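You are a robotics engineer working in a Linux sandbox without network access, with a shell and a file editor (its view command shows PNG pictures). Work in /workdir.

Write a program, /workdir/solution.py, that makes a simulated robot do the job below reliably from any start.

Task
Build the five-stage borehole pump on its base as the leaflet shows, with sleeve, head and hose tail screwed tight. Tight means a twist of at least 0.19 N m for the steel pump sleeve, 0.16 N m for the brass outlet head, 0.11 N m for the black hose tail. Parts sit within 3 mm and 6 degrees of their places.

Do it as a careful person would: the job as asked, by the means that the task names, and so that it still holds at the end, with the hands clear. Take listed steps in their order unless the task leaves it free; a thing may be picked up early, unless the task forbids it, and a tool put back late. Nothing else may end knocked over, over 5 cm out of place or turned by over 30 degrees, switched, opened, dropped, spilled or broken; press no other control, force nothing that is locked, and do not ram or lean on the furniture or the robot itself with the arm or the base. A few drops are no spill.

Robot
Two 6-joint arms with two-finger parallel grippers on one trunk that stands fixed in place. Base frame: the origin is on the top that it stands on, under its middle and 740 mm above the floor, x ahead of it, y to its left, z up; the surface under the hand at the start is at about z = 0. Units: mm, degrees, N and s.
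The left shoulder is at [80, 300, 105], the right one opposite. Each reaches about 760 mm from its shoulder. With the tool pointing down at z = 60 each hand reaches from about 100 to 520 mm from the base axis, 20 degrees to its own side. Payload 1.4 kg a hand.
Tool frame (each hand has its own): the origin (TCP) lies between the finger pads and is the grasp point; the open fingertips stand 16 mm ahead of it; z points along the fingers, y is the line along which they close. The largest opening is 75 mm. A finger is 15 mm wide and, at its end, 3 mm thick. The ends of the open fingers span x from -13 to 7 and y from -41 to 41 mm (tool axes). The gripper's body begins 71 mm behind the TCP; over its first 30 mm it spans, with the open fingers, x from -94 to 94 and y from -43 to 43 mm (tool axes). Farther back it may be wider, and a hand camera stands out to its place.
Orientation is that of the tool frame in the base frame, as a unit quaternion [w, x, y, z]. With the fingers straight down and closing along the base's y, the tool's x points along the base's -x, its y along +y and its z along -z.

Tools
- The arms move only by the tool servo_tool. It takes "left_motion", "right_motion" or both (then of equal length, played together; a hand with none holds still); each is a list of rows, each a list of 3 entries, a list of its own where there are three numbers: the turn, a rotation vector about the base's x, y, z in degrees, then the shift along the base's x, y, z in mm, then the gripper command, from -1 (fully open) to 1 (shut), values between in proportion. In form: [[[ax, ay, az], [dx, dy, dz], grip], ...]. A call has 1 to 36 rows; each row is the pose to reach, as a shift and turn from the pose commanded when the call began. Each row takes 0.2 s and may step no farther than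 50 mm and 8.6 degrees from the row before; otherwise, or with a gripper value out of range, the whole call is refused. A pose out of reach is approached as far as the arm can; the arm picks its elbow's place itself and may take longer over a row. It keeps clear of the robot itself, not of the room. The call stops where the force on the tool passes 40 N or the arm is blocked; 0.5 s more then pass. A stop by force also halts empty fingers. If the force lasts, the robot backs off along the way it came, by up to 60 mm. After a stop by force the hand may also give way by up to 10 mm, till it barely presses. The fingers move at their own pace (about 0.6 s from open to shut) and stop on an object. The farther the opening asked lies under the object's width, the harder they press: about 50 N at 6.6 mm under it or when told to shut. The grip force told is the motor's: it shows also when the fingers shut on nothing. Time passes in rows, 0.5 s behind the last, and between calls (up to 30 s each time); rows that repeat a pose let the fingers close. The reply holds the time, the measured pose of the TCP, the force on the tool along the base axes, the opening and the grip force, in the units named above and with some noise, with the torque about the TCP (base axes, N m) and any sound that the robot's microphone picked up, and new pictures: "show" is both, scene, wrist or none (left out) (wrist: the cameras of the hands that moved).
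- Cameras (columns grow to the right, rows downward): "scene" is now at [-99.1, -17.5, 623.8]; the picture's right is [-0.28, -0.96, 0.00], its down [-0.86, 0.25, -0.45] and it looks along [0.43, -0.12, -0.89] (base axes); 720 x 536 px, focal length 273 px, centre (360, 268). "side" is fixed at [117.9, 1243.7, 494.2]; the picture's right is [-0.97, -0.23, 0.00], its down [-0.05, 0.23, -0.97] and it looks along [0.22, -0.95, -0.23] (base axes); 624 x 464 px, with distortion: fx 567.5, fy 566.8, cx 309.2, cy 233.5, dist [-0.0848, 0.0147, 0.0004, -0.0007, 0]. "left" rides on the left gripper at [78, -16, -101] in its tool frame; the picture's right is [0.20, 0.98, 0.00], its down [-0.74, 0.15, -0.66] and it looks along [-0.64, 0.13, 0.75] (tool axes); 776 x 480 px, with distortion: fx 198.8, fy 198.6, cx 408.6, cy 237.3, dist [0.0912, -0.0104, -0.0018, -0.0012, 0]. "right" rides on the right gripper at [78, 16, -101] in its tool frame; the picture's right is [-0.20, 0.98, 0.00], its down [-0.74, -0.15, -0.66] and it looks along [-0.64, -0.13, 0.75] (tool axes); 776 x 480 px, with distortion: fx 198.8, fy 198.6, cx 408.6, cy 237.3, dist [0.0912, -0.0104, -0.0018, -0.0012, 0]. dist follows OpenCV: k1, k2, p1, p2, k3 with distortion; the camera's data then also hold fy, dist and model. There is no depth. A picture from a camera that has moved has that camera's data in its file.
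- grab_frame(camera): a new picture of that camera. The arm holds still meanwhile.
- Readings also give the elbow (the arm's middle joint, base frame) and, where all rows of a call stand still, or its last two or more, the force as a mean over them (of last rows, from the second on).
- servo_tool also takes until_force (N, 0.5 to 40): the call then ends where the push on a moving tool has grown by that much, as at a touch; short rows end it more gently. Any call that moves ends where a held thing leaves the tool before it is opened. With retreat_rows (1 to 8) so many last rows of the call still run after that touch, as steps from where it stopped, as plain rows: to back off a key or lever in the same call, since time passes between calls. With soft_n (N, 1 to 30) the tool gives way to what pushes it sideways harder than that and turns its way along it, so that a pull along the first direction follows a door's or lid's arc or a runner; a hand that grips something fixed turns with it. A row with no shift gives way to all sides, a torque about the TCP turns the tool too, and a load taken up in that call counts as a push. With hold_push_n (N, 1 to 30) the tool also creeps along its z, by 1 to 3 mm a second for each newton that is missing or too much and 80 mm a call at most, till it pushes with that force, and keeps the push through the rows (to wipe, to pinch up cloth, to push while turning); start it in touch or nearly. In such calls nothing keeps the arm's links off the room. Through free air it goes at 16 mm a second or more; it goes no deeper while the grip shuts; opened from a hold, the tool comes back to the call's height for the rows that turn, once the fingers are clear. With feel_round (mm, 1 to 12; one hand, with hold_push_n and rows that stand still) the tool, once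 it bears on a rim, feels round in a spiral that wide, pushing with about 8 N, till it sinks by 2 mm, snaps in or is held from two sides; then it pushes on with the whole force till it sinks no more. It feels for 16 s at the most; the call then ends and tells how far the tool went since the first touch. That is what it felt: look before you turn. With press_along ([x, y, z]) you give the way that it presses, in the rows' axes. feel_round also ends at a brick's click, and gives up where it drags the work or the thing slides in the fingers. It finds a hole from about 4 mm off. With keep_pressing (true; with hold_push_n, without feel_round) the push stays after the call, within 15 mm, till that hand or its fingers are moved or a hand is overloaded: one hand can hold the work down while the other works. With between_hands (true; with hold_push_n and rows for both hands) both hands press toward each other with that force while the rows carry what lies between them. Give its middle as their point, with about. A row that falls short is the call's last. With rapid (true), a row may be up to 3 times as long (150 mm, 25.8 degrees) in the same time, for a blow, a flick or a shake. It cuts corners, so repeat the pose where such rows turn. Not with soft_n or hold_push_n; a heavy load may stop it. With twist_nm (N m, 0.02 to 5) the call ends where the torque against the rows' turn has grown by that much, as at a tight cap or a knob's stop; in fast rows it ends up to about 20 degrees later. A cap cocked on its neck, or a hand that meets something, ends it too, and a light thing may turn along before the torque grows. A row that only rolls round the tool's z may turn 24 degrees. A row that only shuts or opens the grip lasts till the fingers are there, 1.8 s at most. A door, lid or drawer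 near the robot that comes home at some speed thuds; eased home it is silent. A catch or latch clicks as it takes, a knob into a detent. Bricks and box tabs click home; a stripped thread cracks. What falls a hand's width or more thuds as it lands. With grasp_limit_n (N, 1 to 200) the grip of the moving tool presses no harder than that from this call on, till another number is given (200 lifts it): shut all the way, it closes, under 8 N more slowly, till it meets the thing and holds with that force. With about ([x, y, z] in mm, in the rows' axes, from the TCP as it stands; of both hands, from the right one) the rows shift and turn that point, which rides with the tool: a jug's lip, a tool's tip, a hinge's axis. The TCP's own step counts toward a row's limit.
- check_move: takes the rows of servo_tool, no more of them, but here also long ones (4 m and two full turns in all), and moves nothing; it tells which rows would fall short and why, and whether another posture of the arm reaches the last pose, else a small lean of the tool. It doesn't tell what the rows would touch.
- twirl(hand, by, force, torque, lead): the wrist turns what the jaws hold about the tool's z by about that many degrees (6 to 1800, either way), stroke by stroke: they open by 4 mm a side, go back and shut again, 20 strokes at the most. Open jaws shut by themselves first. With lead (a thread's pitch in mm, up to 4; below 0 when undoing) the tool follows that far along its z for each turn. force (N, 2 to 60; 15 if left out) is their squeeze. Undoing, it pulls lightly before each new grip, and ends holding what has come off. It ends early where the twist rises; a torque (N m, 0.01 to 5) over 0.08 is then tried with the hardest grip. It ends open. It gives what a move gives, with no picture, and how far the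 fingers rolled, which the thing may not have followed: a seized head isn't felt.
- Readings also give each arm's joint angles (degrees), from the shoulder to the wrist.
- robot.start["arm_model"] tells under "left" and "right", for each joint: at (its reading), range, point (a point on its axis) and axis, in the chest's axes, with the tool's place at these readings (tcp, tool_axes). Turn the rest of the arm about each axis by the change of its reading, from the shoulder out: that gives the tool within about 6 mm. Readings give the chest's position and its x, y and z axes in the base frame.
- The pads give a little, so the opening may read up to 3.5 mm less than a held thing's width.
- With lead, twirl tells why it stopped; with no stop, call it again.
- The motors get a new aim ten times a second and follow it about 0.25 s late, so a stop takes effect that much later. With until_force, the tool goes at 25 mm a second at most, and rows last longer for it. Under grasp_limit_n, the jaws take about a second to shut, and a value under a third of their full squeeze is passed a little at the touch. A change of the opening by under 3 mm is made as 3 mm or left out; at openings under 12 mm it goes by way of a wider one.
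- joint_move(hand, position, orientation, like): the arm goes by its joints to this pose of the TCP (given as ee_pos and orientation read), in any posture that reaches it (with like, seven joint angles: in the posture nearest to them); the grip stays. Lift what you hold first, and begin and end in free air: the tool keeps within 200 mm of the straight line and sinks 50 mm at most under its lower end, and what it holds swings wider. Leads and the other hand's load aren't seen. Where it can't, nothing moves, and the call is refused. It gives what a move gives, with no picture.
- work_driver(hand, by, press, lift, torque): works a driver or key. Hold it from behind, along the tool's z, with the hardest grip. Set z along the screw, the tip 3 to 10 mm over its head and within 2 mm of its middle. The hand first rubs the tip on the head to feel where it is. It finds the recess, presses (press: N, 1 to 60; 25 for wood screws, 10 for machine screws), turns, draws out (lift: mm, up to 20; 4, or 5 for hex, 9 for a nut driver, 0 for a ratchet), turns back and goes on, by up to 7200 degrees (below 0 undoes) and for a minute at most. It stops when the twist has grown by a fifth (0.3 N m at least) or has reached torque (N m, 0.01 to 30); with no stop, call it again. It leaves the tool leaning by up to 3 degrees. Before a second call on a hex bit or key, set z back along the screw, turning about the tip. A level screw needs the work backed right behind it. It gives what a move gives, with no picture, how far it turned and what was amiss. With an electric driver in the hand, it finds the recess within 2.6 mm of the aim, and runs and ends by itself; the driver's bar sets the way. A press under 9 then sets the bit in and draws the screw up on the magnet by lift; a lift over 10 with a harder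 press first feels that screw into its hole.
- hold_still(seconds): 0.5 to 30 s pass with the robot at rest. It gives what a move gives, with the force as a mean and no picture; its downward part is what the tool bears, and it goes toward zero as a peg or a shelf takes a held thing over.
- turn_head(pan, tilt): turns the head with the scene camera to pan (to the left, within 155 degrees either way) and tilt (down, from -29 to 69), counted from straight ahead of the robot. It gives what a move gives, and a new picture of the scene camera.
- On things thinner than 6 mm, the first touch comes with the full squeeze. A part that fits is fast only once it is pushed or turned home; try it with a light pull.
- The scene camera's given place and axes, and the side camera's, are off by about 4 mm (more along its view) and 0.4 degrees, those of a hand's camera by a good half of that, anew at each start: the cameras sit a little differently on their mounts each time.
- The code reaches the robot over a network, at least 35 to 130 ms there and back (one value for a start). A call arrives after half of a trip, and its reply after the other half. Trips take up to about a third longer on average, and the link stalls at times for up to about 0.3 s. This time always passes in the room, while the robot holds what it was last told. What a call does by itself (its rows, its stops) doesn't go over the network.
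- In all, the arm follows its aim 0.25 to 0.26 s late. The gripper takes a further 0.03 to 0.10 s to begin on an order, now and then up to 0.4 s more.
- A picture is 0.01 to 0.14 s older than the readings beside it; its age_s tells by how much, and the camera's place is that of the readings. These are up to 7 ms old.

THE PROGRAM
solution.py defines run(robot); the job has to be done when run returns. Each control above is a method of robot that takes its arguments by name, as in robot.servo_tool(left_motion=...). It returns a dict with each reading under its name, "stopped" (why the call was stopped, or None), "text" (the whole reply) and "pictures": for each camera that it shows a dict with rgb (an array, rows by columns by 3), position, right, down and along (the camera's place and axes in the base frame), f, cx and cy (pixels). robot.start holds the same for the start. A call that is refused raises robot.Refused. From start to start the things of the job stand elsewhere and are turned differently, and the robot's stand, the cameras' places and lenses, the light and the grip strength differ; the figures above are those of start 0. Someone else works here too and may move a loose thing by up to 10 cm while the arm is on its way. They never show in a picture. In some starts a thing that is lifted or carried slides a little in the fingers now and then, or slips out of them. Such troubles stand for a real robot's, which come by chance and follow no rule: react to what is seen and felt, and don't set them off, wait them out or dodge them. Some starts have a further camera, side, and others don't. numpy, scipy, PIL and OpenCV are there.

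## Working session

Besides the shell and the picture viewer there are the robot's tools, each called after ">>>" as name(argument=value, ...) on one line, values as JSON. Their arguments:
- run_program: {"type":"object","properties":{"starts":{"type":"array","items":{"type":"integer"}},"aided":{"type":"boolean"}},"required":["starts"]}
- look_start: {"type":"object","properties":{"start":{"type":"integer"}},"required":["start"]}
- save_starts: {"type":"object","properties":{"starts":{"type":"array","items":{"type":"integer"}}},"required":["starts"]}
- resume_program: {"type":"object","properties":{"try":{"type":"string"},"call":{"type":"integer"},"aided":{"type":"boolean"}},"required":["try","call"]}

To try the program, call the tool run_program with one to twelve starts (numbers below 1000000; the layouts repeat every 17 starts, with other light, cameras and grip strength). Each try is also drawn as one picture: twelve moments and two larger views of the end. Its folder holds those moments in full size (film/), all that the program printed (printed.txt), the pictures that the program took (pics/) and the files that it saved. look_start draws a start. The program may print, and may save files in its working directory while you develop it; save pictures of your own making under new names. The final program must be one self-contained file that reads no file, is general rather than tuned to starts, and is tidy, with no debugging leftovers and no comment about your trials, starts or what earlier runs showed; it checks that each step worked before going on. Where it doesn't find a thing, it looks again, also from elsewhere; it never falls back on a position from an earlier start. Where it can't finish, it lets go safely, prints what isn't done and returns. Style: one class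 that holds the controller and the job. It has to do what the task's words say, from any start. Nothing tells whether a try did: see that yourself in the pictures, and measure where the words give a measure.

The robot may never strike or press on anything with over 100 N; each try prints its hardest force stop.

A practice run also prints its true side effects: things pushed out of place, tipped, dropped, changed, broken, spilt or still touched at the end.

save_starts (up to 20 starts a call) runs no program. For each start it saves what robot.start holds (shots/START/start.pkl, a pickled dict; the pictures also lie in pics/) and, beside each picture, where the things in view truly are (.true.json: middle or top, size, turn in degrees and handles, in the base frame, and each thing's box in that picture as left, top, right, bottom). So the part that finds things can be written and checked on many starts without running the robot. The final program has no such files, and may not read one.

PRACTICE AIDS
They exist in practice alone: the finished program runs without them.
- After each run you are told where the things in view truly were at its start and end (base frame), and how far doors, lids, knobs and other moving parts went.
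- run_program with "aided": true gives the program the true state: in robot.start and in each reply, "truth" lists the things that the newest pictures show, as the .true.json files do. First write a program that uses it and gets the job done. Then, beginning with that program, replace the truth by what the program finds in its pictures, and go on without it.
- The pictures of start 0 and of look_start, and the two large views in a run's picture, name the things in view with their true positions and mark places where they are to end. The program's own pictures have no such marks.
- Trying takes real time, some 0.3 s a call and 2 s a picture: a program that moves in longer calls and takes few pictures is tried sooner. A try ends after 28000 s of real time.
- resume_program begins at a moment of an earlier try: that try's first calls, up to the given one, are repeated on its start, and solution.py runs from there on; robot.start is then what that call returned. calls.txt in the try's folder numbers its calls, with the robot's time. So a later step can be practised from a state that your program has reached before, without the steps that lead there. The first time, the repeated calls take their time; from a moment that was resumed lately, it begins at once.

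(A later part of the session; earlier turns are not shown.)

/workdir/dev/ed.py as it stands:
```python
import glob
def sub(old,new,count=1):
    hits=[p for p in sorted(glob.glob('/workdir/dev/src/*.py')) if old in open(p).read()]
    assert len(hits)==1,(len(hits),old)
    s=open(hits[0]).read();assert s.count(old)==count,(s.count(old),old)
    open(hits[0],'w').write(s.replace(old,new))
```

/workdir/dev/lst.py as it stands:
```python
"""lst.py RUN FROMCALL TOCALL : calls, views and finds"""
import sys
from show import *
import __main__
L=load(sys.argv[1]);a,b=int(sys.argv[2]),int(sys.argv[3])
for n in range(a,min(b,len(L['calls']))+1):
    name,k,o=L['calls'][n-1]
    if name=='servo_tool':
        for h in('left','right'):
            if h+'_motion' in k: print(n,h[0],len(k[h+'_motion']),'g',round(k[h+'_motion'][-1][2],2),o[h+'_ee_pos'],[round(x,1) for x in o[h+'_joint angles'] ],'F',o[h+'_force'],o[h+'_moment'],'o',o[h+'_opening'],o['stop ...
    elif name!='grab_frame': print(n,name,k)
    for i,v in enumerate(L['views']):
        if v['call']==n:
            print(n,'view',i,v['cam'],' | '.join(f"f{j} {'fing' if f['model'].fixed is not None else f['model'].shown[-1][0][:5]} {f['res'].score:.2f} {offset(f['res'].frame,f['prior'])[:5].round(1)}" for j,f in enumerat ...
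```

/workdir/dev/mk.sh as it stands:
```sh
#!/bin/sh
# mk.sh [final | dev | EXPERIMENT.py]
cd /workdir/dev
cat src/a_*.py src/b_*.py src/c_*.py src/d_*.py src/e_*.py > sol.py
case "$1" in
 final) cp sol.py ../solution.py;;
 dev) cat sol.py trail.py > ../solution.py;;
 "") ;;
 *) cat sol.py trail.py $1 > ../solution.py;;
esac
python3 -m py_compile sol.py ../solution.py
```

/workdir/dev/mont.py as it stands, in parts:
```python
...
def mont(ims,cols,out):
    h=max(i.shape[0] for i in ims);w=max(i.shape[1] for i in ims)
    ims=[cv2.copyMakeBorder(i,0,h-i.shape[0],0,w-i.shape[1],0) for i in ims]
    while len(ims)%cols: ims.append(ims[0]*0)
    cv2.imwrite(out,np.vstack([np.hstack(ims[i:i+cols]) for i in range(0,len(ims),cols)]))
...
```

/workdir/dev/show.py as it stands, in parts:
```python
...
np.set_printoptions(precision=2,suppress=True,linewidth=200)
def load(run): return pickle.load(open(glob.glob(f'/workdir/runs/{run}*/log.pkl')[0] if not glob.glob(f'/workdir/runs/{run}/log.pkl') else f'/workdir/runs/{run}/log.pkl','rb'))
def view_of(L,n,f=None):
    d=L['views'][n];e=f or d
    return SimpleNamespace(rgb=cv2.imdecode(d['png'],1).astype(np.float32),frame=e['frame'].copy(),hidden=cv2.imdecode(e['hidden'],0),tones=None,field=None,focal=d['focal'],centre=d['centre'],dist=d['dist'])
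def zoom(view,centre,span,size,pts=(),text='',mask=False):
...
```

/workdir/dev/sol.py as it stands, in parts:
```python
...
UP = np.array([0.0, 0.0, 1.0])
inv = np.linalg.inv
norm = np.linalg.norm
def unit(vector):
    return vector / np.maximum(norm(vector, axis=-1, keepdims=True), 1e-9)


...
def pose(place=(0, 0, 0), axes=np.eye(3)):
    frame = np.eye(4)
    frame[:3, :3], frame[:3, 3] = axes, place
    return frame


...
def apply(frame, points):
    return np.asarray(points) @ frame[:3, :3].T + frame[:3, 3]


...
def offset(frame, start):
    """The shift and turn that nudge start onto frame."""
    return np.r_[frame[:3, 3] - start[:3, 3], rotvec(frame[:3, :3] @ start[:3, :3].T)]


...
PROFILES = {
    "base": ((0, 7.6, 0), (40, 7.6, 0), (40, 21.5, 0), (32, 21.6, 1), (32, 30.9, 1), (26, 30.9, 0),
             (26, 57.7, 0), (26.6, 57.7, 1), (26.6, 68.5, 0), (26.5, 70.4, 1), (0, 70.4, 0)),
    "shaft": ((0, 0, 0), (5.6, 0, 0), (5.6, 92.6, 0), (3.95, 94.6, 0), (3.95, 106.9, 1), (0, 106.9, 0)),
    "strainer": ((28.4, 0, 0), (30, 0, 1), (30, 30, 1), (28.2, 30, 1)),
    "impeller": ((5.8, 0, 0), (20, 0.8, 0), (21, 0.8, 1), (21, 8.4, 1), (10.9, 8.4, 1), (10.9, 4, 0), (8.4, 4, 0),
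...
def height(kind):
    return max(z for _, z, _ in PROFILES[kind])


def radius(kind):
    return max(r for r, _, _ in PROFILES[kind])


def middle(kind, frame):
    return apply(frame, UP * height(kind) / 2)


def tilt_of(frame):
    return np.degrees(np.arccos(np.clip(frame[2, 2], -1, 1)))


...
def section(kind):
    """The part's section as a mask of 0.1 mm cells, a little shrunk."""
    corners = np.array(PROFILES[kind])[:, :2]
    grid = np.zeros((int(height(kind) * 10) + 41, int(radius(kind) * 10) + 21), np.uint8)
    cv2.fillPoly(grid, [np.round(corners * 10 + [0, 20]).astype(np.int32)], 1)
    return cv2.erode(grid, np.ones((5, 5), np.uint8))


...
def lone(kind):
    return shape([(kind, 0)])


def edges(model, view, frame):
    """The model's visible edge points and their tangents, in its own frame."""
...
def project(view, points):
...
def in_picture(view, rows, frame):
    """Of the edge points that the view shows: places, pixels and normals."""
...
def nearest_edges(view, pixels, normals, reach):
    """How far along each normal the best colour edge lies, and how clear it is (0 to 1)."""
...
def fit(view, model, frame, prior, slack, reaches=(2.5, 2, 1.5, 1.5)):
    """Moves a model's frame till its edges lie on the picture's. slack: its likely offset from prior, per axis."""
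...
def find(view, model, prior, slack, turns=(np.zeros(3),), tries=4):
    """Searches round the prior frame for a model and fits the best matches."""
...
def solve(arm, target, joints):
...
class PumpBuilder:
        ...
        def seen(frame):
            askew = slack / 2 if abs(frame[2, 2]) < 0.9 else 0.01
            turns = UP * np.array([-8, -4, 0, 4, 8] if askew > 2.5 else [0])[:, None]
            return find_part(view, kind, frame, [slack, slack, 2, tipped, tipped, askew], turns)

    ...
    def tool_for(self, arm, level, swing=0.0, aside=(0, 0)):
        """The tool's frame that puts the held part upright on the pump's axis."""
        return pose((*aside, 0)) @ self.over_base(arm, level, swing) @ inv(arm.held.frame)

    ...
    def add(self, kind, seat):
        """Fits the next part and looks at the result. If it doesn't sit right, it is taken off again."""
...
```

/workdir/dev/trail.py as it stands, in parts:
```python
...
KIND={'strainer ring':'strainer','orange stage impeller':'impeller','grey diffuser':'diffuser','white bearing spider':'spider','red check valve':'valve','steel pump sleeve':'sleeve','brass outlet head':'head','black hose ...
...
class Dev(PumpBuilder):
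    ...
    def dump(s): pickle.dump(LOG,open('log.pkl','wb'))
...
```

View /workdir/pics/a.png

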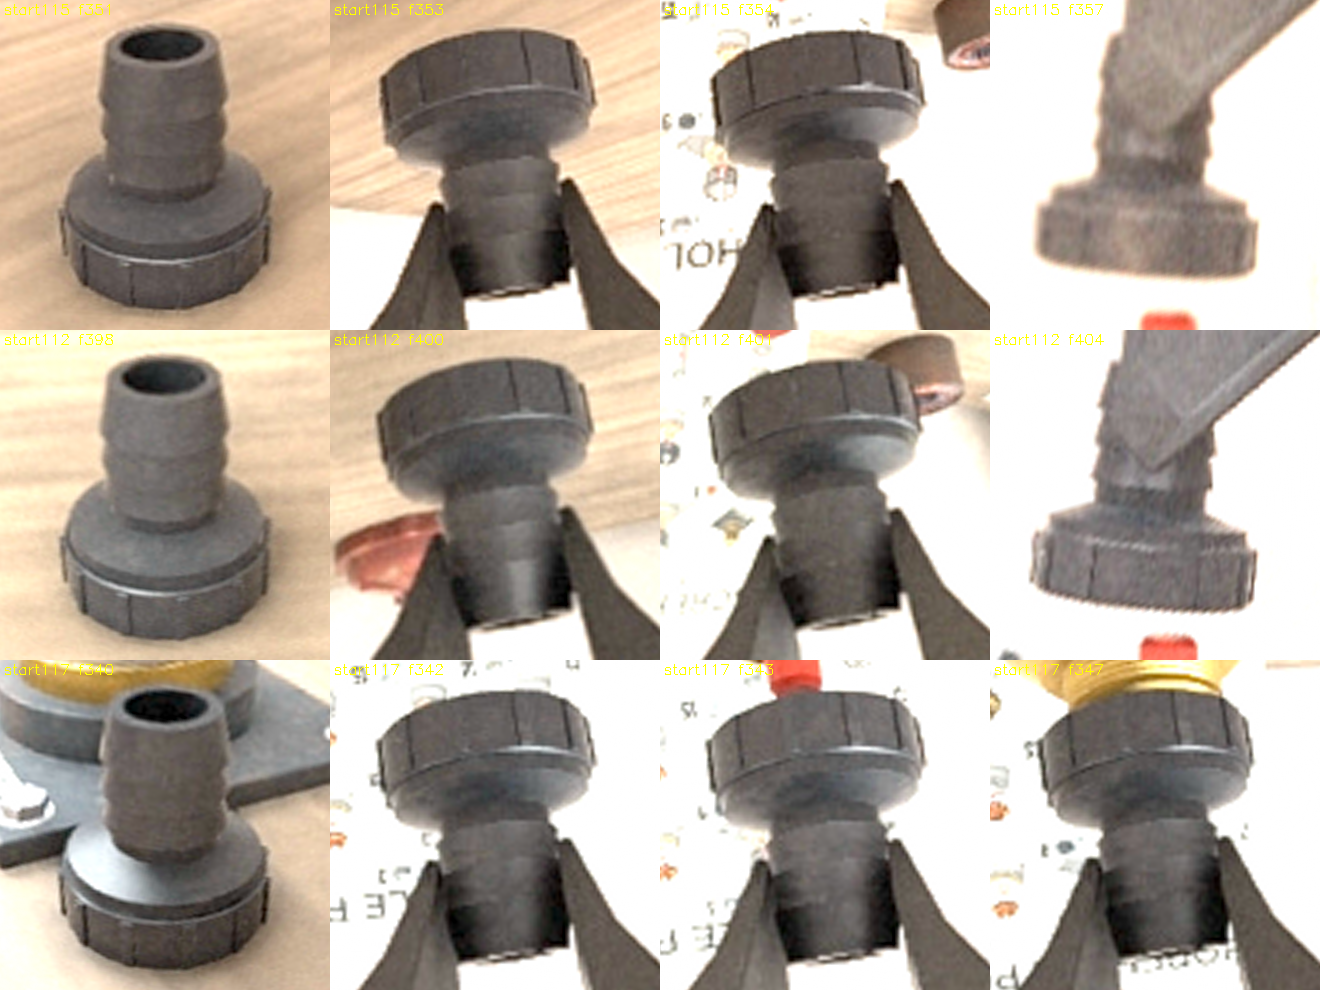

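```bash
cd /workdir/dev; cat dims.py; sed -n 1,40p mont.py
```

```text
"""dims.py KIND FIT(0/1) RUN... : fits a profile to logged views and draws overlays"""
from show import *
import sol
kind=sys.argv[1];doit=int(sys.argv[2]);items=[]
for run in sys.argv[3:]:
    run,*only=run.split(':');L=load(run);seen=set()
    for f in L['finds']:
        m=f['model']
        if m.fixed is None and len(m.shown)==1 and m.shown[0][0]==kind and (f['view'] not in seen) and (not only or str(f['view']) in only):
            seen.add(f['view']);v=view_of(L,f['view'],f);P=f['prior']@pose(UP*m.shown[0][1])
            items.append(SimpleNamespace(v=v,prior=P,tag=f"{run[:3]}.{run.split('start')[1]} v{f['view']}",sl=max(f['slack'][0],3)))
def reset(pr): sol.PROFILES[kind]=tuple((float(r),float(z),int(e)) for r,z,e in pr);sol.section.cache_clear()
for it in items:
    it.slack=[it.sl,it.sl,3,1,1,1 if kind=='sleeve' else .01];it.res=find(it.v,lone(kind),it.prior,it.slack,tries=10)
good=[it for it in items if it.res.score>.3]
P0=np.array(PROFILES[kind],float);P=P0.copy();n=len(P)
# tie equal neighbours
ids=np.arange(2*n).reshape(n,2)
for c in (0,1):
    for i in range(1,n):
        if P[i,c]==P[i-1,c]: ids[i,c]=ids[i-1,c]
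sig=np.ones((n,2))*.7;sig[P[:,0]==0,0]=.001;sig[P[:,1]==0,1]=.001;sig[P[:,0]==P[:,0].max(),0]=.08;sig[P[:,1]==P[:,1].max(),1]=.2
for rnd in range(6*doit):
    H=np.zeros((2*n,2*n));g=np.zeros(2*n)
    for it in good:
        it.res=fit(it.v,lone(kind),it.res.frame,it.prior,it.slack);F=it.res.frame
        pts,px,nm=in_picture(it.v,edges(lone(kind),it.v,F),F);gap,cl=nearest_edges(it.v,px,nm,3 if rnd<2 else 1.8)
        pull=((project(it.v,pts+.01*np.eye(3)[:,None])-px)*nm).sum(2).T/.01
        Jp=np.c_[pull,np.radians(np.cross(pts-F[:3,3],pull))];loc=apply(inv(F),pts);rz=np.c_[norm(loc[:,:2],axis=1),loc[:,2]]
        A,B=P[:-1,:2],P[1:,:2];t=np.clip(((rz[:,None]-A)*(B-A)).sum(2)/np.maximum(((B-A)**2).sum(1),1e-9),0,1)
        k=norm(A+t[...,None]*(B-A)-rz[:,None],axis=2).argmin(1);t=t[np.arange(len(k)),k]
        dr=(pull*(unit(loc*[1,1,0])@F[:3,:3].T)).sum(1);dz=pull@F[:3,2];Jd=np.zeros((len(k),2*n))
        for kk,w in((k,1-t),(k+1,t)):
            np.add.at(Jd,(np.arange(len(k)),ids[kk,0]),w*dr);np.add.at(Jd,(np.arange(len(k)),ids[kk,1]),w*dz)
        w=cl/(1+(gap/(2 if rnd<2 else 1))**2)**2;S=np.diag(1/np.array(it.slack)**2)
        Hpp=Jp.T@(w[:,None]*Jp)+S;Hpd=Jp.T@(w[:,None]*Jd);gp=Jp.T@(w*gap)-S@offset(F,it.prior)
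        H+=Jd.T@(w[:,None]*Jd)-Hpd.T@inv(Hpp)@Hpd;g+=Jd.T@(w*gap)-Hpd.T@inv(Hpp)@gp
    W=np.full(2*n,1e-6);d=np.zeros(2*n);np.maximum.at(W,ids.ravel(),8/sig.ravel()**2);d[ids.ravel()]=(P-P0)[:,:2].ravel()
    st=np.linalg.solve(H+np.diag(W),g-W*d);P[:,:2]+=st[ids];reset(P)
if doit: print(f'    "{kind}": ('+', '.join(f'({round(r,1):g}, {round(z,1)+0:g}, {int(e)})' for r,z,e in P)+'),')
ims=[]
for it in items:
    r=fit(it.v,lone(kind),it.res.frame,it.prior,it.slack);F=r.frame
    print(it.tag,round(it.res.score,2),round(r.score,2),offset(F,it.prior).round(1),'z',F[2,3].round(1),end=' | ')
    ims.append(zoom(it.v,middle(kind,F),max(2*radius(kind),height(kind))*1.3,300,[in_picture(it.v,edges(lone(kind),it.v,F),F)[0]],f'{it.tag} {r.score:.2f}',True))
print()
mont(ims[:12],6,f'/workdir/pics/d_{kind}.png')
import cv2,sys,numpy as np
def mont(ims,cols,out):
    h=max(i.shape[0] for i in ims);w=max(i.shape[1] for i in ims)
    ims=[cv2.copyMakeBorder(i,0,h-i.shape[0],0,w-i.shape[1],0) for i in ims]
    while len(ims)%cols: ims.append(ims[0]*0)
    cv2.imwrite(out,np.vstack([np.hstack(ims[i:i+cols]) for i in range(0,len(ims),cols)]))
if __name__=='__main__':
    d=sys.argv[1];cols=int(sys.argv[2]);ims=[]
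    for a in sys.argv[3:]:
        p=a.split(':');im=cv2.imread(f'{d}/pics/{p[0]}.png')
        if len(p)>1:
            x0,y0,x1,y1,f=map(float,p[1].split(','));im=cv2.resize(im[int(y0):int(y1),int(x0):int(x1)],None,fx=f,fy=f,interpolation=cv2.INTER_CUBIC)
        if 'left' in a or 'right' in a: im=np.ascontiguousarray(im[::-1,::-1])
        cv2.putText(im,p[0],(3,14),0,.5,(255,0,255),1);ims.append(im)
    mont(ims,cols,'/workdir/pics/a.png')
```

```bash
cd /workdir/dev; cat > t52.py <<'E'
import sys,collections
from show import *
import glob
R=collections.defaultdict(list)
for d in sorted(glob.glob('../runs/029_start*')):
    no=int(d.split('start')[-1])
    if 200<=no<300: continue
    L=load(d.split('/')[-1]);last=None
    for j,f in enumerate(L['finds']):
        m=f['model']
        if m.fixed is not None or len(m.shown)!=1: continue
        held=f['slack'][1]==0.3
        if held and last=='locate' and f['slack'][0]==2.5:
            o=offset(f['res'].frame,f['prior']);R[m.shown[0][0]].append((no,o[0],o[2],o[4],f['res'].score))
        last='held' if held else 'locate' if f['slack'][2]==2 else 'other'
for k,v in R.items():
    v=np.array(v);print(k,len(v),'mean',v[:,1:].mean(0),'sd',v[:,1:].std(0));print('   ',v[:12,3])
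E
OMP_NUM_THREADS=1 python3 t52.py
```

```text
strainer 6 mean [-0.98 -0.27  1.01  0.7 ] sd [0.22 0.86 0.74 0.05]
    [0.55 0.25 0.56 0.7  1.64 2.37]
impeller 31 mean [-0.5   0.19 -1.72  0.69] sd [1.07 1.04 0.82 0.05]
    [-2.15 -2.05 -2.57 -2.78 -0.36 -1.62 -1.48 -2.26 -1.06 -1.11 -2.   -1.32]
diffuser 32 mean [-0.55 -0.43  0.28  0.7 ] sd [0.5  0.71 0.36 0.07]
    [ 0.61  0.77  0.4   0.69  0.5   0.76  0.42  0.48 -0.19  0.52  0.37 -0.11]
spider 6 mean [-0.67 -0.55 -0.08  0.8 ] sd [0.66 0.6  0.41 0.07]
    [-0.06 -0.14  0.4  -0.24 -0.81  0.35]
sleeve 10 mean [-0.36 -1.07  0.04  0.62] sd [0.69 1.5  0.83 0.09]
    [-0.05 -1.64 -0.7   0.77  0.45 -0.09 -0.31  0.36 -0.03  1.63]
head 12 mean [-0.6  -0.    0.01  0.59] sd [0.33 0.63 0.55 0.04]
    [ 0.34  0.41 -0.37 -0.34 -0.49 -0.07 -0.45 -0.58 -0.35  0.41  0.28  1.39]
valve 7 mean [-0.23 -0.85  0.01  0.84] sd [1.05 0.65 0.34 0.03]
    [-0.14  0.03  0.02 -0.18  0.73 -0.46  0.08]
tail 7 mean [-0.51  1.21  3.36  0.71] sd [0.69 1.8  1.04 0.06]
    [2.1  4.89 3.72 4.46 3.67 2.73 1.99]
```

```bash
cd /workdir/dev; cat > dims2.py <<'E'
"""dims2.py KIND [PROFILE]: fits a profile with tight tilt priors, reports the tilt bias of held views"""
from show import *
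import sol,glob,os
kind=sys.argv[1];cache=f'/tmp/items_{kind}.pkl'
if os.path.exists(cache): items=pickle.load(open(cache,'rb'))
else:
    items=[]
    for d in sorted(glob.glob('../runs/029_start*'))+sorted(glob.glob('../runs/028_start*')):
        no=int(d.split('start')[-1])
        if 200<=no<300 or not os.path.exists(d+'/log.pkl'): continue
        try: L=load(d.split('/')[-1])
        except Exception: continue
        last=None;count={};seen=set();picked=None
        for j,f in enumerate(L['finds']):
            m=f['model']
            if m.fixed is not None or len(m.shown)!=1: continue
            sl=f['slack'];t='held' if sl[1]==.3 else 'locate' if sl[2]==2 else 'inspect' if sl[2]==4 else 'watch' if sl[3]==1.5 else 'other'
            P=f['prior']@pose(UP*m.shown[0][1]);R=f['res'].frame@pose(UP*m.shown[0][1])
            if t=='held' and last=='locate': picked=P;nheld=0
            last=t
            if m.shown[0][0]!=kind or f['view'] in seen or f['res'].score<.45 or t=='other': continue
            seen.add(f['view'])
            if t=='held':
                nheld+=1
                if nheld>2 or abs(offset(R,picked)[4])>7: continue
                P=picked;s=[2,.3,2,.2,.15,.2]
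            elif t=='watch': P=R;s=[3,3,3,2,2,.01]
            else:
                if tilt_of(P)>3: continue
                P=pose(R[:3,3]);s=[3,3,3,.3,.3,.01]
            count[t]=count.get(t,0)+1
            if count[t]>{'held':4,'locate':2,'inspect':2,'watch':3}[t]: continue
            v=view_of(L,f['view'],f);v.rgb=v.rgb.astype(np.uint8)
            items.append(SimpleNamespace(v=v,prior=P,t=t,tag=f"{d[8:11]}.{no} {t} v{f['view']}",slack=s))
    pickle.dump(items,open(cache,'wb'))
for it in items: it.v.rgb=it.v.rgb.astype(np.float32)
def reset(pr): sol.PROFILES[kind]=tuple((float(r),float(z),int(e)) for r,z,e in pr);sol.section.cache_clear()
def report(tag):
    out={}
    for it in items:
        s=list(it.slack)
        if it.t=='held': s[4]=2.5
        r=find(it.v,lone(kind),it.prior,s,[(0,t,0) for t in (0,-5,5)] if it.t=='held' else [(0,0,0)],8);it.free=r
        out.setdefault(it.t,[]).append(np.r_[offset(r.frame,it.prior)[:5],r.score]);it.v.tones=it.v.field=None
    for t,v in out.items(): print(tag,t,len(v),'mean',np.mean(v,0),'sd',np.std(v,0))
if len(sys.argv)>2 and sys.argv[2]!='-': reset(eval(sys.argv[2]))
else: report('old')
doit=len(sys.argv)<4
for it in items: it.res=find(it.v,lone(kind),it.prior,it.slack,tries=6);it.v.tones=it.v.field=None
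good=[it for it in items if it.res.score>.3]
P0=np.array(PROFILES[kind],float);P=P0.copy();n=len(P)
ids=np.arange(2*n).reshape(n,2)
for c in (0,1):
    for i in range(1,n):
        if P[i,c]==P[i-1,c]: ids[i,c]=ids[i-1,c]
sig=np.ones((n,2))*.7;sig[P[:,0]==0,0]=.001;sig[P[:,1]==0,1]=.001
if kind!='tail': sig[P[:,0]==P[:,0].max(),0]=.08
sig[P[:,1]==P[:,1].max(),1]=.1
for rnd in range(7*doit):
    H=np.zeros((2*n,2*n));g=np.zeros(2*n)
    for it in good:
        it.res=fit(it.v,lone(kind),it.res.frame,it.prior,it.slack);F=it.res.frame
        pts,px,nm=in_picture(it.v,edges(lone(kind),it.v,F),F);gap,cl=nearest_edges(it.v,px,nm,3 if rnd<2 else 1.8)
        pull=((project(it.v,pts+.01*np.eye(3)[:,None])-px)*nm).sum(2).T/.01
        Jp=np.c_[pull,np.radians(np.cross(pts-F[:3,3],pull))];loc=apply(inv(F),pts);rz=np.c_[norm(loc[:,:2],axis=1),loc[:,2]]
        A,B=P[:-1,:2],P[1:,:2];t=np.clip(((rz[:,None]-A)*(B-A)).sum(2)/np.maximum(((B-A)**2).sum(1),1e-9),0,1)
        k=norm(A+t[...,None]*(B-A)-rz[:,None],axis=2).argmin(1);t=t[np.arange(len(k)),k]
        dr=(pull*(unit(loc*[1,1,0])@F[:3,:3].T)).sum(1);dz=pull@F[:3,2];Jd=np.zeros((len(k),2*n))
        for kk,w in((k,1-t),(k+1,t)):
            np.add.at(Jd,(np.arange(len(k)),ids[kk,0]),w*dr);np.add.at(Jd,(np.arange(len(k)),ids[kk,1]),w*dz)
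        w=cl/(1+(gap/(2 if rnd<2 else 1))**2)**2;S=np.diag(1/np.array(it.slack)**2)
        Hpp=Jp.T@(w[:,None]*Jp)+S;Hpd=Jp.T@(w[:,None]*Jd);gp=Jp.T@(w*gap)-S@offset(F,it.prior)
        H+=Jd.T@(w[:,None]*Jd)-Hpd.T@inv(Hpp)@Hpd;g+=Jd.T@(w*gap)-Hpd.T@inv(Hpp)@gp
    W=np.full(2*n,1e-6);d=np.zeros(2*n);np.maximum.at(W,ids.ravel(),8/sig.ravel()**2);d[ids.ravel()]=(P-P0)[:,:2].ravel()
    st=np.linalg.solve(H+np.diag(W),g-W*d);P[:,:2]+=st[ids];reset(P)
print(f'    "{kind}": ('+', '.join(f'({round(r,1):g}, {round(z,1)+0:g}, {int(e)})' for r,z,e in P)+'),')
report('new')
ims=[]
for t in ('held','locate','watch','inspect'):
    for it in [it for it in items if it.t==t][::4][:3]:
        F=it.free.frame;ims.append(zoom(it.v,middle(kind,F),max(2*radius(kind),height(kind))*1.3,300,[in_picture(it.v,edges(lone(kind),it.v,F),F)[0]],f'{it.tag} {it.free.score:.2f}',True))
mont(ims,6 if len(ims)>9 else 3,f'/workdir/pics/d_{kind}.png')
E
export OMP_NUM_THREADS=1; (time python3 dims2.py tail "((17,0,0),(21.2,0,1),(21.2,12.5,0),(19.8,12.5,0),(19.8,15.5,0),(9.9,20,0),(11.7,22.4,-1),(10.5,30,0),(11.7,30,-1),(10.2,37.8,0),(11.6,37.8,-1),(9.9,46,0),(7.4,46,0),(7.4,14,0),(17,11,0))") > /tmp/o1 2>&1 & python3 dims2.py impeller > /tmp/o2 2>&1; wait; cat /tmp/o1 /tmp/o2
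```

```text
    "tail": ((17, 0, 0), (21.1, 0, 1), (21.1, 11.9, 0), (19.9, 11.9, 0), (19.9, 14.7, 0), (9.8, 18.9, 0), (12.3, 22.3, -1), (10.9, 30.1, 0), (12.1, 30.1, -1), (10.8, 38, 0), (12, 38, -1), (10.1, 45.9, 0), (7.8, 45.9, 0), (7.8, 14, 0), (17, 11, 0)),
new locate 11 mean [ 1.34 -0.55 -0.63 -0.33  0.12  0.73] sd [0.71 1.28 0.49 0.2  0.15 0.04]
new held 16 mean [-0.77 -0.11  1.73 -0.    1.13  0.77] sd [1.04 0.13 1.59 0.03 1.08 0.07]
new watch 21 mean [ 1.24 -0.28  0.07  1.41 -1.13  0.79] sd [1.25 1.03 0.53 1.51 0.68 0.04]
new inspect 14 mean [ 1.77 -0.21 -0.13  0.02  0.03  0.74] sd [1.32 2.31 0.13 0.09 0.09 0.06]

real	0m34.251s
user	0m32.203s
sys	0m1.609s
old locate 20 mean [-0.11  0.03  0.05 -0.08 -0.13  0.79] sd [0.15 0.07 0.08 0.2  0.11 0.03]
old held 40 mean [-1.12  0.01  0.77  0.   -1.25  0.7 ] sd [0.84 0.19 0.89 0.05 0.87 0.04]
old watch 30 mean [ 0.39 -0.21 -0.08 -0.09 -0.07  0.64] sd [0.55 1.03 0.18 0.38 0.3  0.03]
old inspect 20 mean [-0.46  0.    0.12 -0.04 -0.1   0.71] sd [0.53 0.69 0.22 0.14 0.07 0.05]
    "impeller": ((5.8, 0, 0), (20, 0.8, 0), (21, 0.8, 1), (21, 8.7, 1), (10.6, 8.7, 1), (10.6, 4, 0), (8.5, 4, 0), (8.5, 17.7, 1), (6, 18.8, 0), (5.3, 18.8, 0)),
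new locate 20 mean [-0.05  0.03 -0.29 -0.06 -0.14  0.76] sd [0.21 0.06 0.1  0.19 0.12 0.02]
new held 40 mean [-0.85  0.02  0.73  0.01 -1.    0.73] sd [0.75 0.16 0.84 0.04 0.36 0.04]
new watch 30 mean [ 0.64 -0.29 -0.32 -0.1   0.05  0.66] sd [0.51 1.16 0.17 0.16 0.29 0.03]
new inspect 20 mean [-0.33 -0.05 -0.18 -0.03 -0.08  0.72] sd [0.46 0.58 0.21 0.13 0.07 0.06]
```

```bash
cd /workdir/dev; export OMP_NUM_THREADS=1; python3 dims2.py tail "((17, 0, 0), (21.1, 0, 1), (21.1, 11.9, 0), (19.9, 11.9, 0), (19.9, 14.7, 0), (9.8, 18.9, 0), (9.8,22.3,0),(12.3, 22.3, 0), (10.9, 30.1, 0), (12.1, 30.1, -1), (10.8, 38, 0), (12, 38, -1), (10.1, 46, 0), (7.8, 46, 0), (7.8, 14, 0), (17, 11, 0))" > /tmp/o1 2>&1 & python3 dims2.py strainer > /tmp/o2 2>&1; wait; cat /tmp/o1 /tmp/o2
```

```text
    "tail": ((17, 0, 0), (21.2, 0, 1), (21.2, 11.7, 0), (19.9, 11.7, 0), (19.9, 14.6, 0), (11, 18.1, 0), (11, 22, 0), (12.2, 22, 0), (11, 30.1, 0), (12, 30.1, -1), (11.1, 38, 0), (12, 38, -1), (10.1, 45.9, 0), (7.8, 45.9, 0), (7.8, 14, 0), (17, 11, 0)),
new locate 11 mean [ 1.47 -0.61 -0.71 -0.35  0.08  0.7 ] sd [0.74 1.36 0.51 0.22 0.15 0.03]
new held 16 mean [-1.25 -0.17  2.45  0.01  0.39  0.76] sd [0.88 0.13 1.4  0.04 0.61 0.07]
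new watch 21 mean [ 1.05 -0.28  0.24  1.37 -1.3   0.75] sd [1.36 1.21 0.54 1.45 0.67 0.04]
new inspect 14 mean [ 2.67  0.39 -0.17  0.02  0.02  0.74] sd [2.31 3.09 0.24 0.11 0.07 0.04]
old locate 13 mean [-0.38 -0.47  0.12  0.1   0.18  0.64] sd [1.42 0.94 0.6  0.35 0.23 0.05]
old held 20 mean [-0.42  0.14 -0.68 -0.09  1.07  0.7 ] sd [0.4  0.23 0.8  0.07 0.55 0.04]
old watch 20 mean [ 0.02 -0.03 -0.01 -0.04  0.    0.76] sd [0.1  0.19 0.03 0.05 0.04 0.05]
old inspect 20 mean [ 0.26  0.17  0.08 -0.13  0.01  0.59] sd [0.99 0.87 0.56 0.31 0.19 0.06]
    "strainer": ((28.7, 0, 0), (30, 0, 1), (30, 30, 1), (27.9, 30, 1)),
new locate 13 mean [-0.72 -0.53  0.31  0.12  0.2   0.66] sd [1.54 1.08 0.71 0.3  0.23 0.04]
new held 20 mean [-0.46  0.14 -0.69 -0.09  0.96  0.7 ] sd [0.43 0.22 0.86 0.07 0.56 0.04]
new watch 20 mean [-0.02 -0.06  0.02 -0.05 -0.04  0.76] sd [0.12 0.14 0.03 0.06 0.06 0.05]
new inspect 20 mean [ 0.43  0.24 -0.01 -0.15  0.01  0.58] sd [1.05 0.9  0.67 0.32 0.21 0.07]
```

View /workdir/pics/d_tail.png

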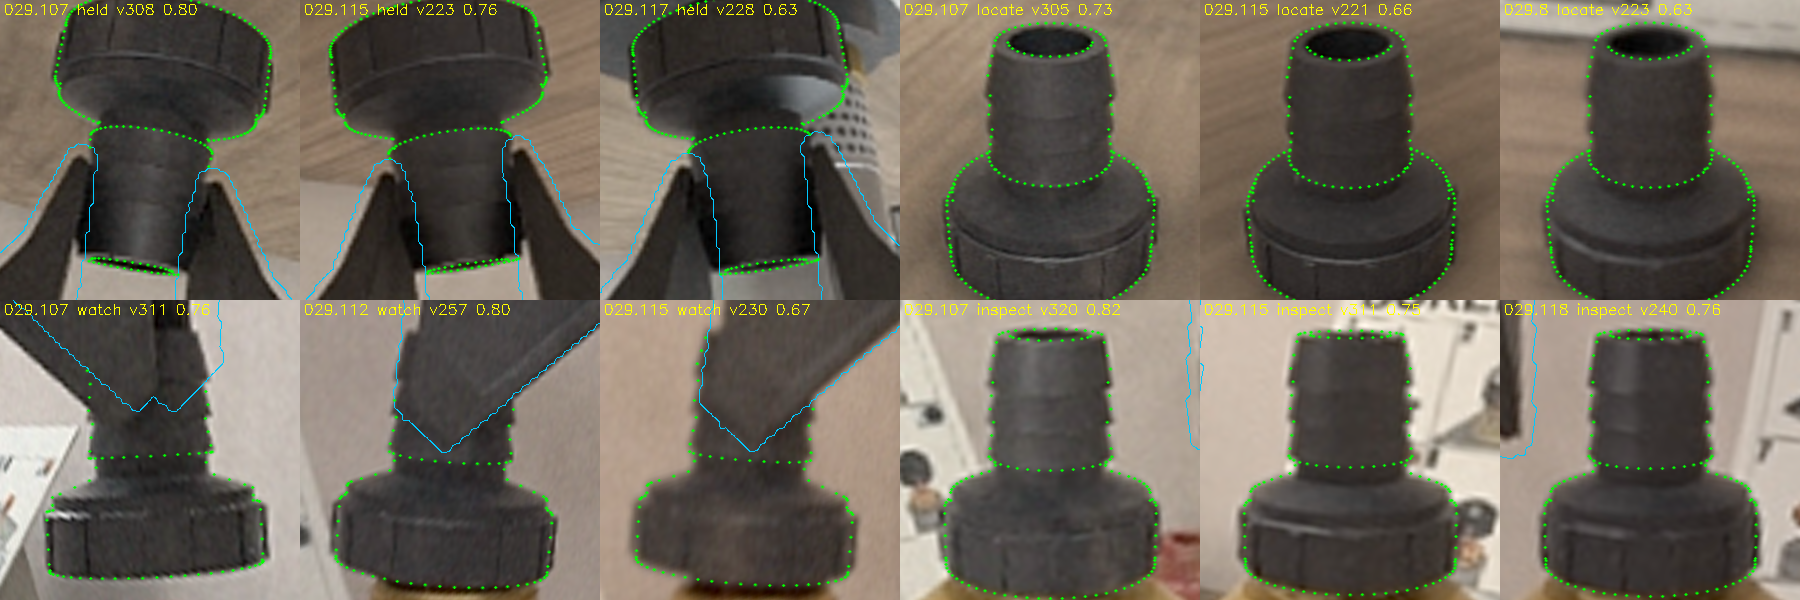

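```bash
cd /workdir/dev; cp -r src old/src_2; export OMP_NUM_THREADS=1; python3 - <<'E'
from ed import sub
sub('''    "tail": ((17, 0, 0), (20.5, 0, 1), (20.5, 13, 0), (18.9, 16.4, 0), (9.9, 20, 0), (11.7, 22.4, -1), (10.5, 30, 0),
             (11.7, 30, -1), (10.2, 37.8, 0), (11.6, 37.8, -1), (9.9, 46, 0), (7.4, 46, 0), (7.4, 14, 0), (17, 11, 0)),
''','''    "tail": ((17, 0, 0), (21.1, 0, 1), (21.1, 11.8, 0), (19.9, 11.8, 0), (19.9, 14.6, 0), (10.5, 18.3, 0),
             (10.5, 22, 0), (12.1, 22, 0), (10.9, 30, 0), (12, 30, -1), (10.9, 38, 0), (12, 38, -1), (10.1, 46, 0),
             (7.8, 46, 0), (7.8, 14, 0), (17, 11, 0)),
''')
sub('''(21, 8.4, 1), (10.9, 8.4, 1), (10.9, 4, 0), (8.4, 4, 0),
                 (8.4, 17.4, 1), (6.8, 18.8, 0), (5.5, 18.8, 0)),''','''(21, 8.6, 1), (10.7, 8.6, 1), (10.7, 4, 0), (8.5, 4, 0),
                 (8.5, 17.7, 1), (6.1, 18.8, 0), (5.4, 18.8, 0)),''')
E
./mk.sh; python3 dims2.py tail - 1 | grep new &  python3 dims2.py impeller - 1 | grep new; wait;  for s in 115 112 8 117 118 107; do echo == $s; grep -E "enter" ../runs/029_start$s/out.txt | awk '{printf "%s:%s ", $10, $8}'; echo; done
```

```text
new locate 11 mean [ 1.31 -0.55 -0.65 -0.34  0.04  0.7 ] sd [0.7  1.28 0.5  0.23 0.14 0.03]
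new held 16 mean [-1.01 -0.12  2.12 -0.    0.61  0.74] sd [0.88 0.11 1.54 0.04 0.63 0.07]
new watch 21 mean [ 0.73  0.01  0.29  1.42 -1.24  0.74] sd [1.32 1.28 0.57 1.42 0.66 0.04]
new inspect 14 mean [ 1.73 -0.15 -0.14  0.03  0.02  0.72] sd [1.19 2.2  0.21 0.11 0.07 0.06]
new locate 20 mean [ 0.12  0.02 -0.29 -0.07 -0.14  0.78] sd [0.1  0.07 0.06 0.2  0.12 0.03]
new held 40 mean [-1.    0.01  0.85  0.01 -1.24  0.72] sd [0.75 0.16 0.81 0.05 0.42 0.04]
new watch 30 mean [ 0.62 -0.32 -0.25 -0.09 -0.03  0.65] sd [0.52 1.15 0.17 0.22 0.29 0.03]
new inspect 20 mean [-0.29 -0.08 -0.14 -0.04 -0.09  0.72] sd [0.45 0.56 0.22 0.13 0.07 0.06]
== 115
70.4:4 177.3:4 78.7:10 177.3:4 97.7:10 177.3:4 116.7:10 177.3:10 135.7:7 177.3:7 154.7:10 177.3:22 177.3:7 187.5:6 218.0:10 218.0:102 218.0:12 
== 112
70.4:10 177.3:4 78.7:10 177.3:4 97.7:10 177.3:7 116.7:10 177.3:7 135.7:4 177.3:32 154.7:4 177.3:10 177.3:4 187.5:12 177.3:4 187.5:6 218.0:4 218.0:21 
== 8
70.4:10 177.3:4 78.7:10 177.3:7 97.7:7 177.3:10 116.7:7 177.3:4 135.7:4 177.3:7 154.7:10 177.3:14 177.3:24 187.5:12 218.0:10 218.0:12 
== 117
70.4:4 177.3:7 78.7:4 177.3:7 97.7:10 177.3:10 116.7:4 177.3:10 135.7:4 177.3:4 154.7:4 177.3:12 177.3:10 187.5:6 177.3:4 187.5:9 218.0:4 218.0:12 
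== 118
70.4:4 177.3:7 78.7:4 177.3:4 97.7:4 177.3:4 116.7:4 177.3:4 135.7:4 177.3:4 154.7:10 177.3:10 177.3:11 187.5:6 177.3:4 187.5:6 218.0:4 218.0:12 
== 107
70.4:10 177.3:10 78.7:114 78.7:10 177.3:4 97.7:10 177.3:10 116.7:4 177.3:10 135.7:4 177.3:10 154.7:14 177.3:4 177.3:20 187.5:9 218.0:10 218.0:12 
```

```bash
cd /workdir/dev; export OMP_NUM_THREADS=1; python3 - <<'E'
from ed import sub
sub('''self.tool_for(arm, rim + 5, aside=aside), pace=5, touching=True):''','''self.tool_for(arm, rim + 5, aside=aside), pace=5):''')
E
grep -A22 "===== 12 sleeve" ../runs/029_start107/out.txt | cut -c1-170; python3 lst.py 029_start107 610 622 | cut -c1-200
```

```text
[597 1115s v242 f420] ===== 12 sleeve  
[600 1127s v243 f420]  MAKE ROOM for sleeve [554. 128.  30.] t90 b100 s1.24 by None
[601 1127s v244 f420]  MAKE ROOM for sleeve [554. 128.  30.] t90 b100 s1.24 by None
[602 1127s v245 f420]  MAKE ROOM for sleeve [ 563. -152.   30.] t90 b90 s1.20 by None
[603 1127s v246 f420]  MAKE ROOM for sleeve [ 563. -152.   30.] t90 b90 s1.20 by None
[604 1127s v247 f420]  MAKE ROOM for sleeve [ 572. -198.   30.] t90 b80 s1.08 by None
[605 1127s v248 f420]  MAKE ROOM for sleeve [ 572. -198.   30.] t90 b80 s1.07 by None
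[606 1127s v249 f420]  pick l h75 c173 sleeve [467.  18.  30.] t90 b90 s0.98
   STOPPED 617 stopped in row 3 (left hand): the arm was blocked; the commanded pose is now the measured one
[617 1190s v251 f422] TRAVEL FAILED set_down
[617 1190s v251 f422] TROUBLE the arm was stopped on its way
[625 1238s v252 f423]  SET DOWN sleeve [420. 360.  64.] t0 b0 s2.00
[626 1242s v252 f423] ===== 12 sleeve  
[627 1242s v253 f423]  pick l h60 c22 sleeve [429. 360.  64.] t0 b0 s1.26
[663 1321s v271 f455]   enter True calls 20 rim 177.3 l [ -2.3   0.6 166.1] tilt [-0.   0.2] F [ 2.6 -1.  -0.9] o 59.4
[671 1333s v273 f459]   inspect [0.1 0.1 1.2 0.  0. ] 3.0 TRUE slee [370.0, -20.0] [67.0, 194.0] y141.0 t0
[671 1333s v273 f459] ===== 13 tighten  
[683 1362s v274 f460]    stroke 100 tw 0.00 [ 2.9 -4.2 64.6]
[690 1377s v274 f460]    stroke 100 tw 0.00 [-0.5 -1.1 66.1]
[697 1392s v274 f460]    stroke 100 tw 0.00 [-2.2 -0.1 65.6]
[704 1407s v274 f460]    stroke 100 tw 0.00 [-1.9  0.2 65. ]
[711 1422s v274 f460]    stroke 100 tw 0.00 [-1.4  0.2 64. ]
[718 1436s v274 f460]    stroke 100 tw 0.00 [-2.  -0.1 63.8]
[727 1453s v274 f460]    stroke 100 tw 0.00 [-2.5  0.6 62.6]
[736 1470s v274 f460]    stroke 100 tw 0.00 [-3.2  0.7 61.7]
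[745 1487s v274 f460]    stroke 100 tw 0.00 [-0.6 -0.1 62.4]
[756 1506s v274 f460]    stroke 100 tw 0.00 [-1.2  0.4 61.1]
[768 1527s v274 f460]    stroke 72 tw 0.67 [-2.3 -0.5 59.5]
[774 1538s v274 f460]    stroke 6 tw 0.83 [ 1.1  4.5 61.4]
[777 1543s v274 f460]   screwed sleeve right 2.994444444444444
[777 1543s v274 f460] ===== 13 head  
[779 1547s v275 f460]  pick l h44 c22 head [453. 157.  19.] t0 b0 s1.40
[793 1570s v280 f467]    sight l [  0.7  -1.7 198.1] tilt [-0.5  0.1] F [ 1.9  0.7 -1.9] o 59.1 TRUE head [369.0, -21.0] [199.0, 238.0] y138.0 t1
[796 1573s v282 f471]    sight l [  0.2  -1.4 196.7] tilt [0.2 0.1] F [ 0.6  0.  -2.6] o 59.1 TRUE head [369.0, -21.0] [198.0, 236.0] y138.0 t0
[799 1576s v284 f475]    sight l [  0.3  -0.9 192.7] tilt [ 0.4 -0. ] F [ 2.6 -0.5 -1.2] o 59.1 TRUE head [370.0, -20.0] [194.0, 232.0] y137.0 t1
610 view 251 left f422 sleev 0.82 [ 0.3 -0.2  1.9 -0.1  0. ]
611 l 7 g -1.0 [456.6, 57.7, 61.5] [21.4, 24.0, 0.0, 97.7, 39.0, 75.4, 112.7] F [1.0, 0.5, 0.3] [0.01, 0.0, 0.02] o 74.9 
612 l 4 g -1.0 [458.3, 55.9, 54.6] [21.5, 24.9, 0.0, 98.3, 37.2, 75.5, 112.7] F [0.0, 0.2, 0.1] [0.02, 0.05, 0.0] o 74.9 
613 l 3 g 1.0 [458.4, 56.0, 54.6] [21.5, 24.8, 0.0, 98.5, 37.0, 75.5, 112.7] F [0.1, 0.5, 0.0] [-0.12, -0.03, 0.02] o 59.4 
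614 l 4 g 1.0 [455.5, 58.4, 60.2] [21.4, 24.6, 0.0, 96.8, 40.3, 75.7, 112.5] F [-0.2, 0.0, -3.7] [0.09, -0.04, 0.03] o 59.4 
615 l 8 g 1.0 [455.0, 59.7, 107.5] [21.4, 22.0, 0.0, 89.4, 50.4, 76.1, 112.4] F [0.0, -0.3, -4.1] [0.12, -0.06, 0.0] o 59.4 
616 l 31 g 1.0 [389.3, -353.1, 174.6] [62.5, 63.5, 0.0, 30.6, 7.5, 87.3, 1.4] F [-2.4, 2.9, -2.8] [0.04, 0.03, -0.03] o 59.4 
617 l 3 g 1.0 [394.5, -353.3, 160.6] [62.3, 64.8, 0.0, 30.6, 6.9, 87.7, 1.1] F [-0.6, -0.3, -3.1] [-0.07, -0.04, -0.02] o 59.4 stopped in row 3 (left hand): the arm was blocked; the commanded pose is 
618 r 5 g -1.0 [258.7, -351.1, 361.3] [-14.0, -45.6, 0.0, 99.3, 55.8, 90.5, 0.1] F [0.0, 0.7, -0.3] [-0.01, 0.03, 0.01] o 74.6 
619 l 36 g 1.0 [382.7, 362.9, 194.1] [-15.1, -41.0, 0.0, 153.4, -15.6, 81.5, -1.8] F [-0.3, -0.8, -2.3] [0.0, 0.04, 0.02] o 59.4 
620 l 4 g 1.0 [394.3, 365.6, 141.1] [-14.9, -31.0, 0.0, 153.8, -16.8, 81.8, -1.7] F [-1.1, -1.1, -2.9] [0.02, 0.04, -0.03] o 59.4 
621 view 252 left f423 sleev 0.80 [-0.6  0.2 -0.5  0.  -0. ]
622 l 6 g 1.0 [407.5, 364.6, 144.5] [-14.5, -27.5, 0.0, 156.4, -28.1, 81.7, 0.2] F [-0.5, 0.1, -1.3] [0.02, 0.03, 0.01] o 59.4 
```

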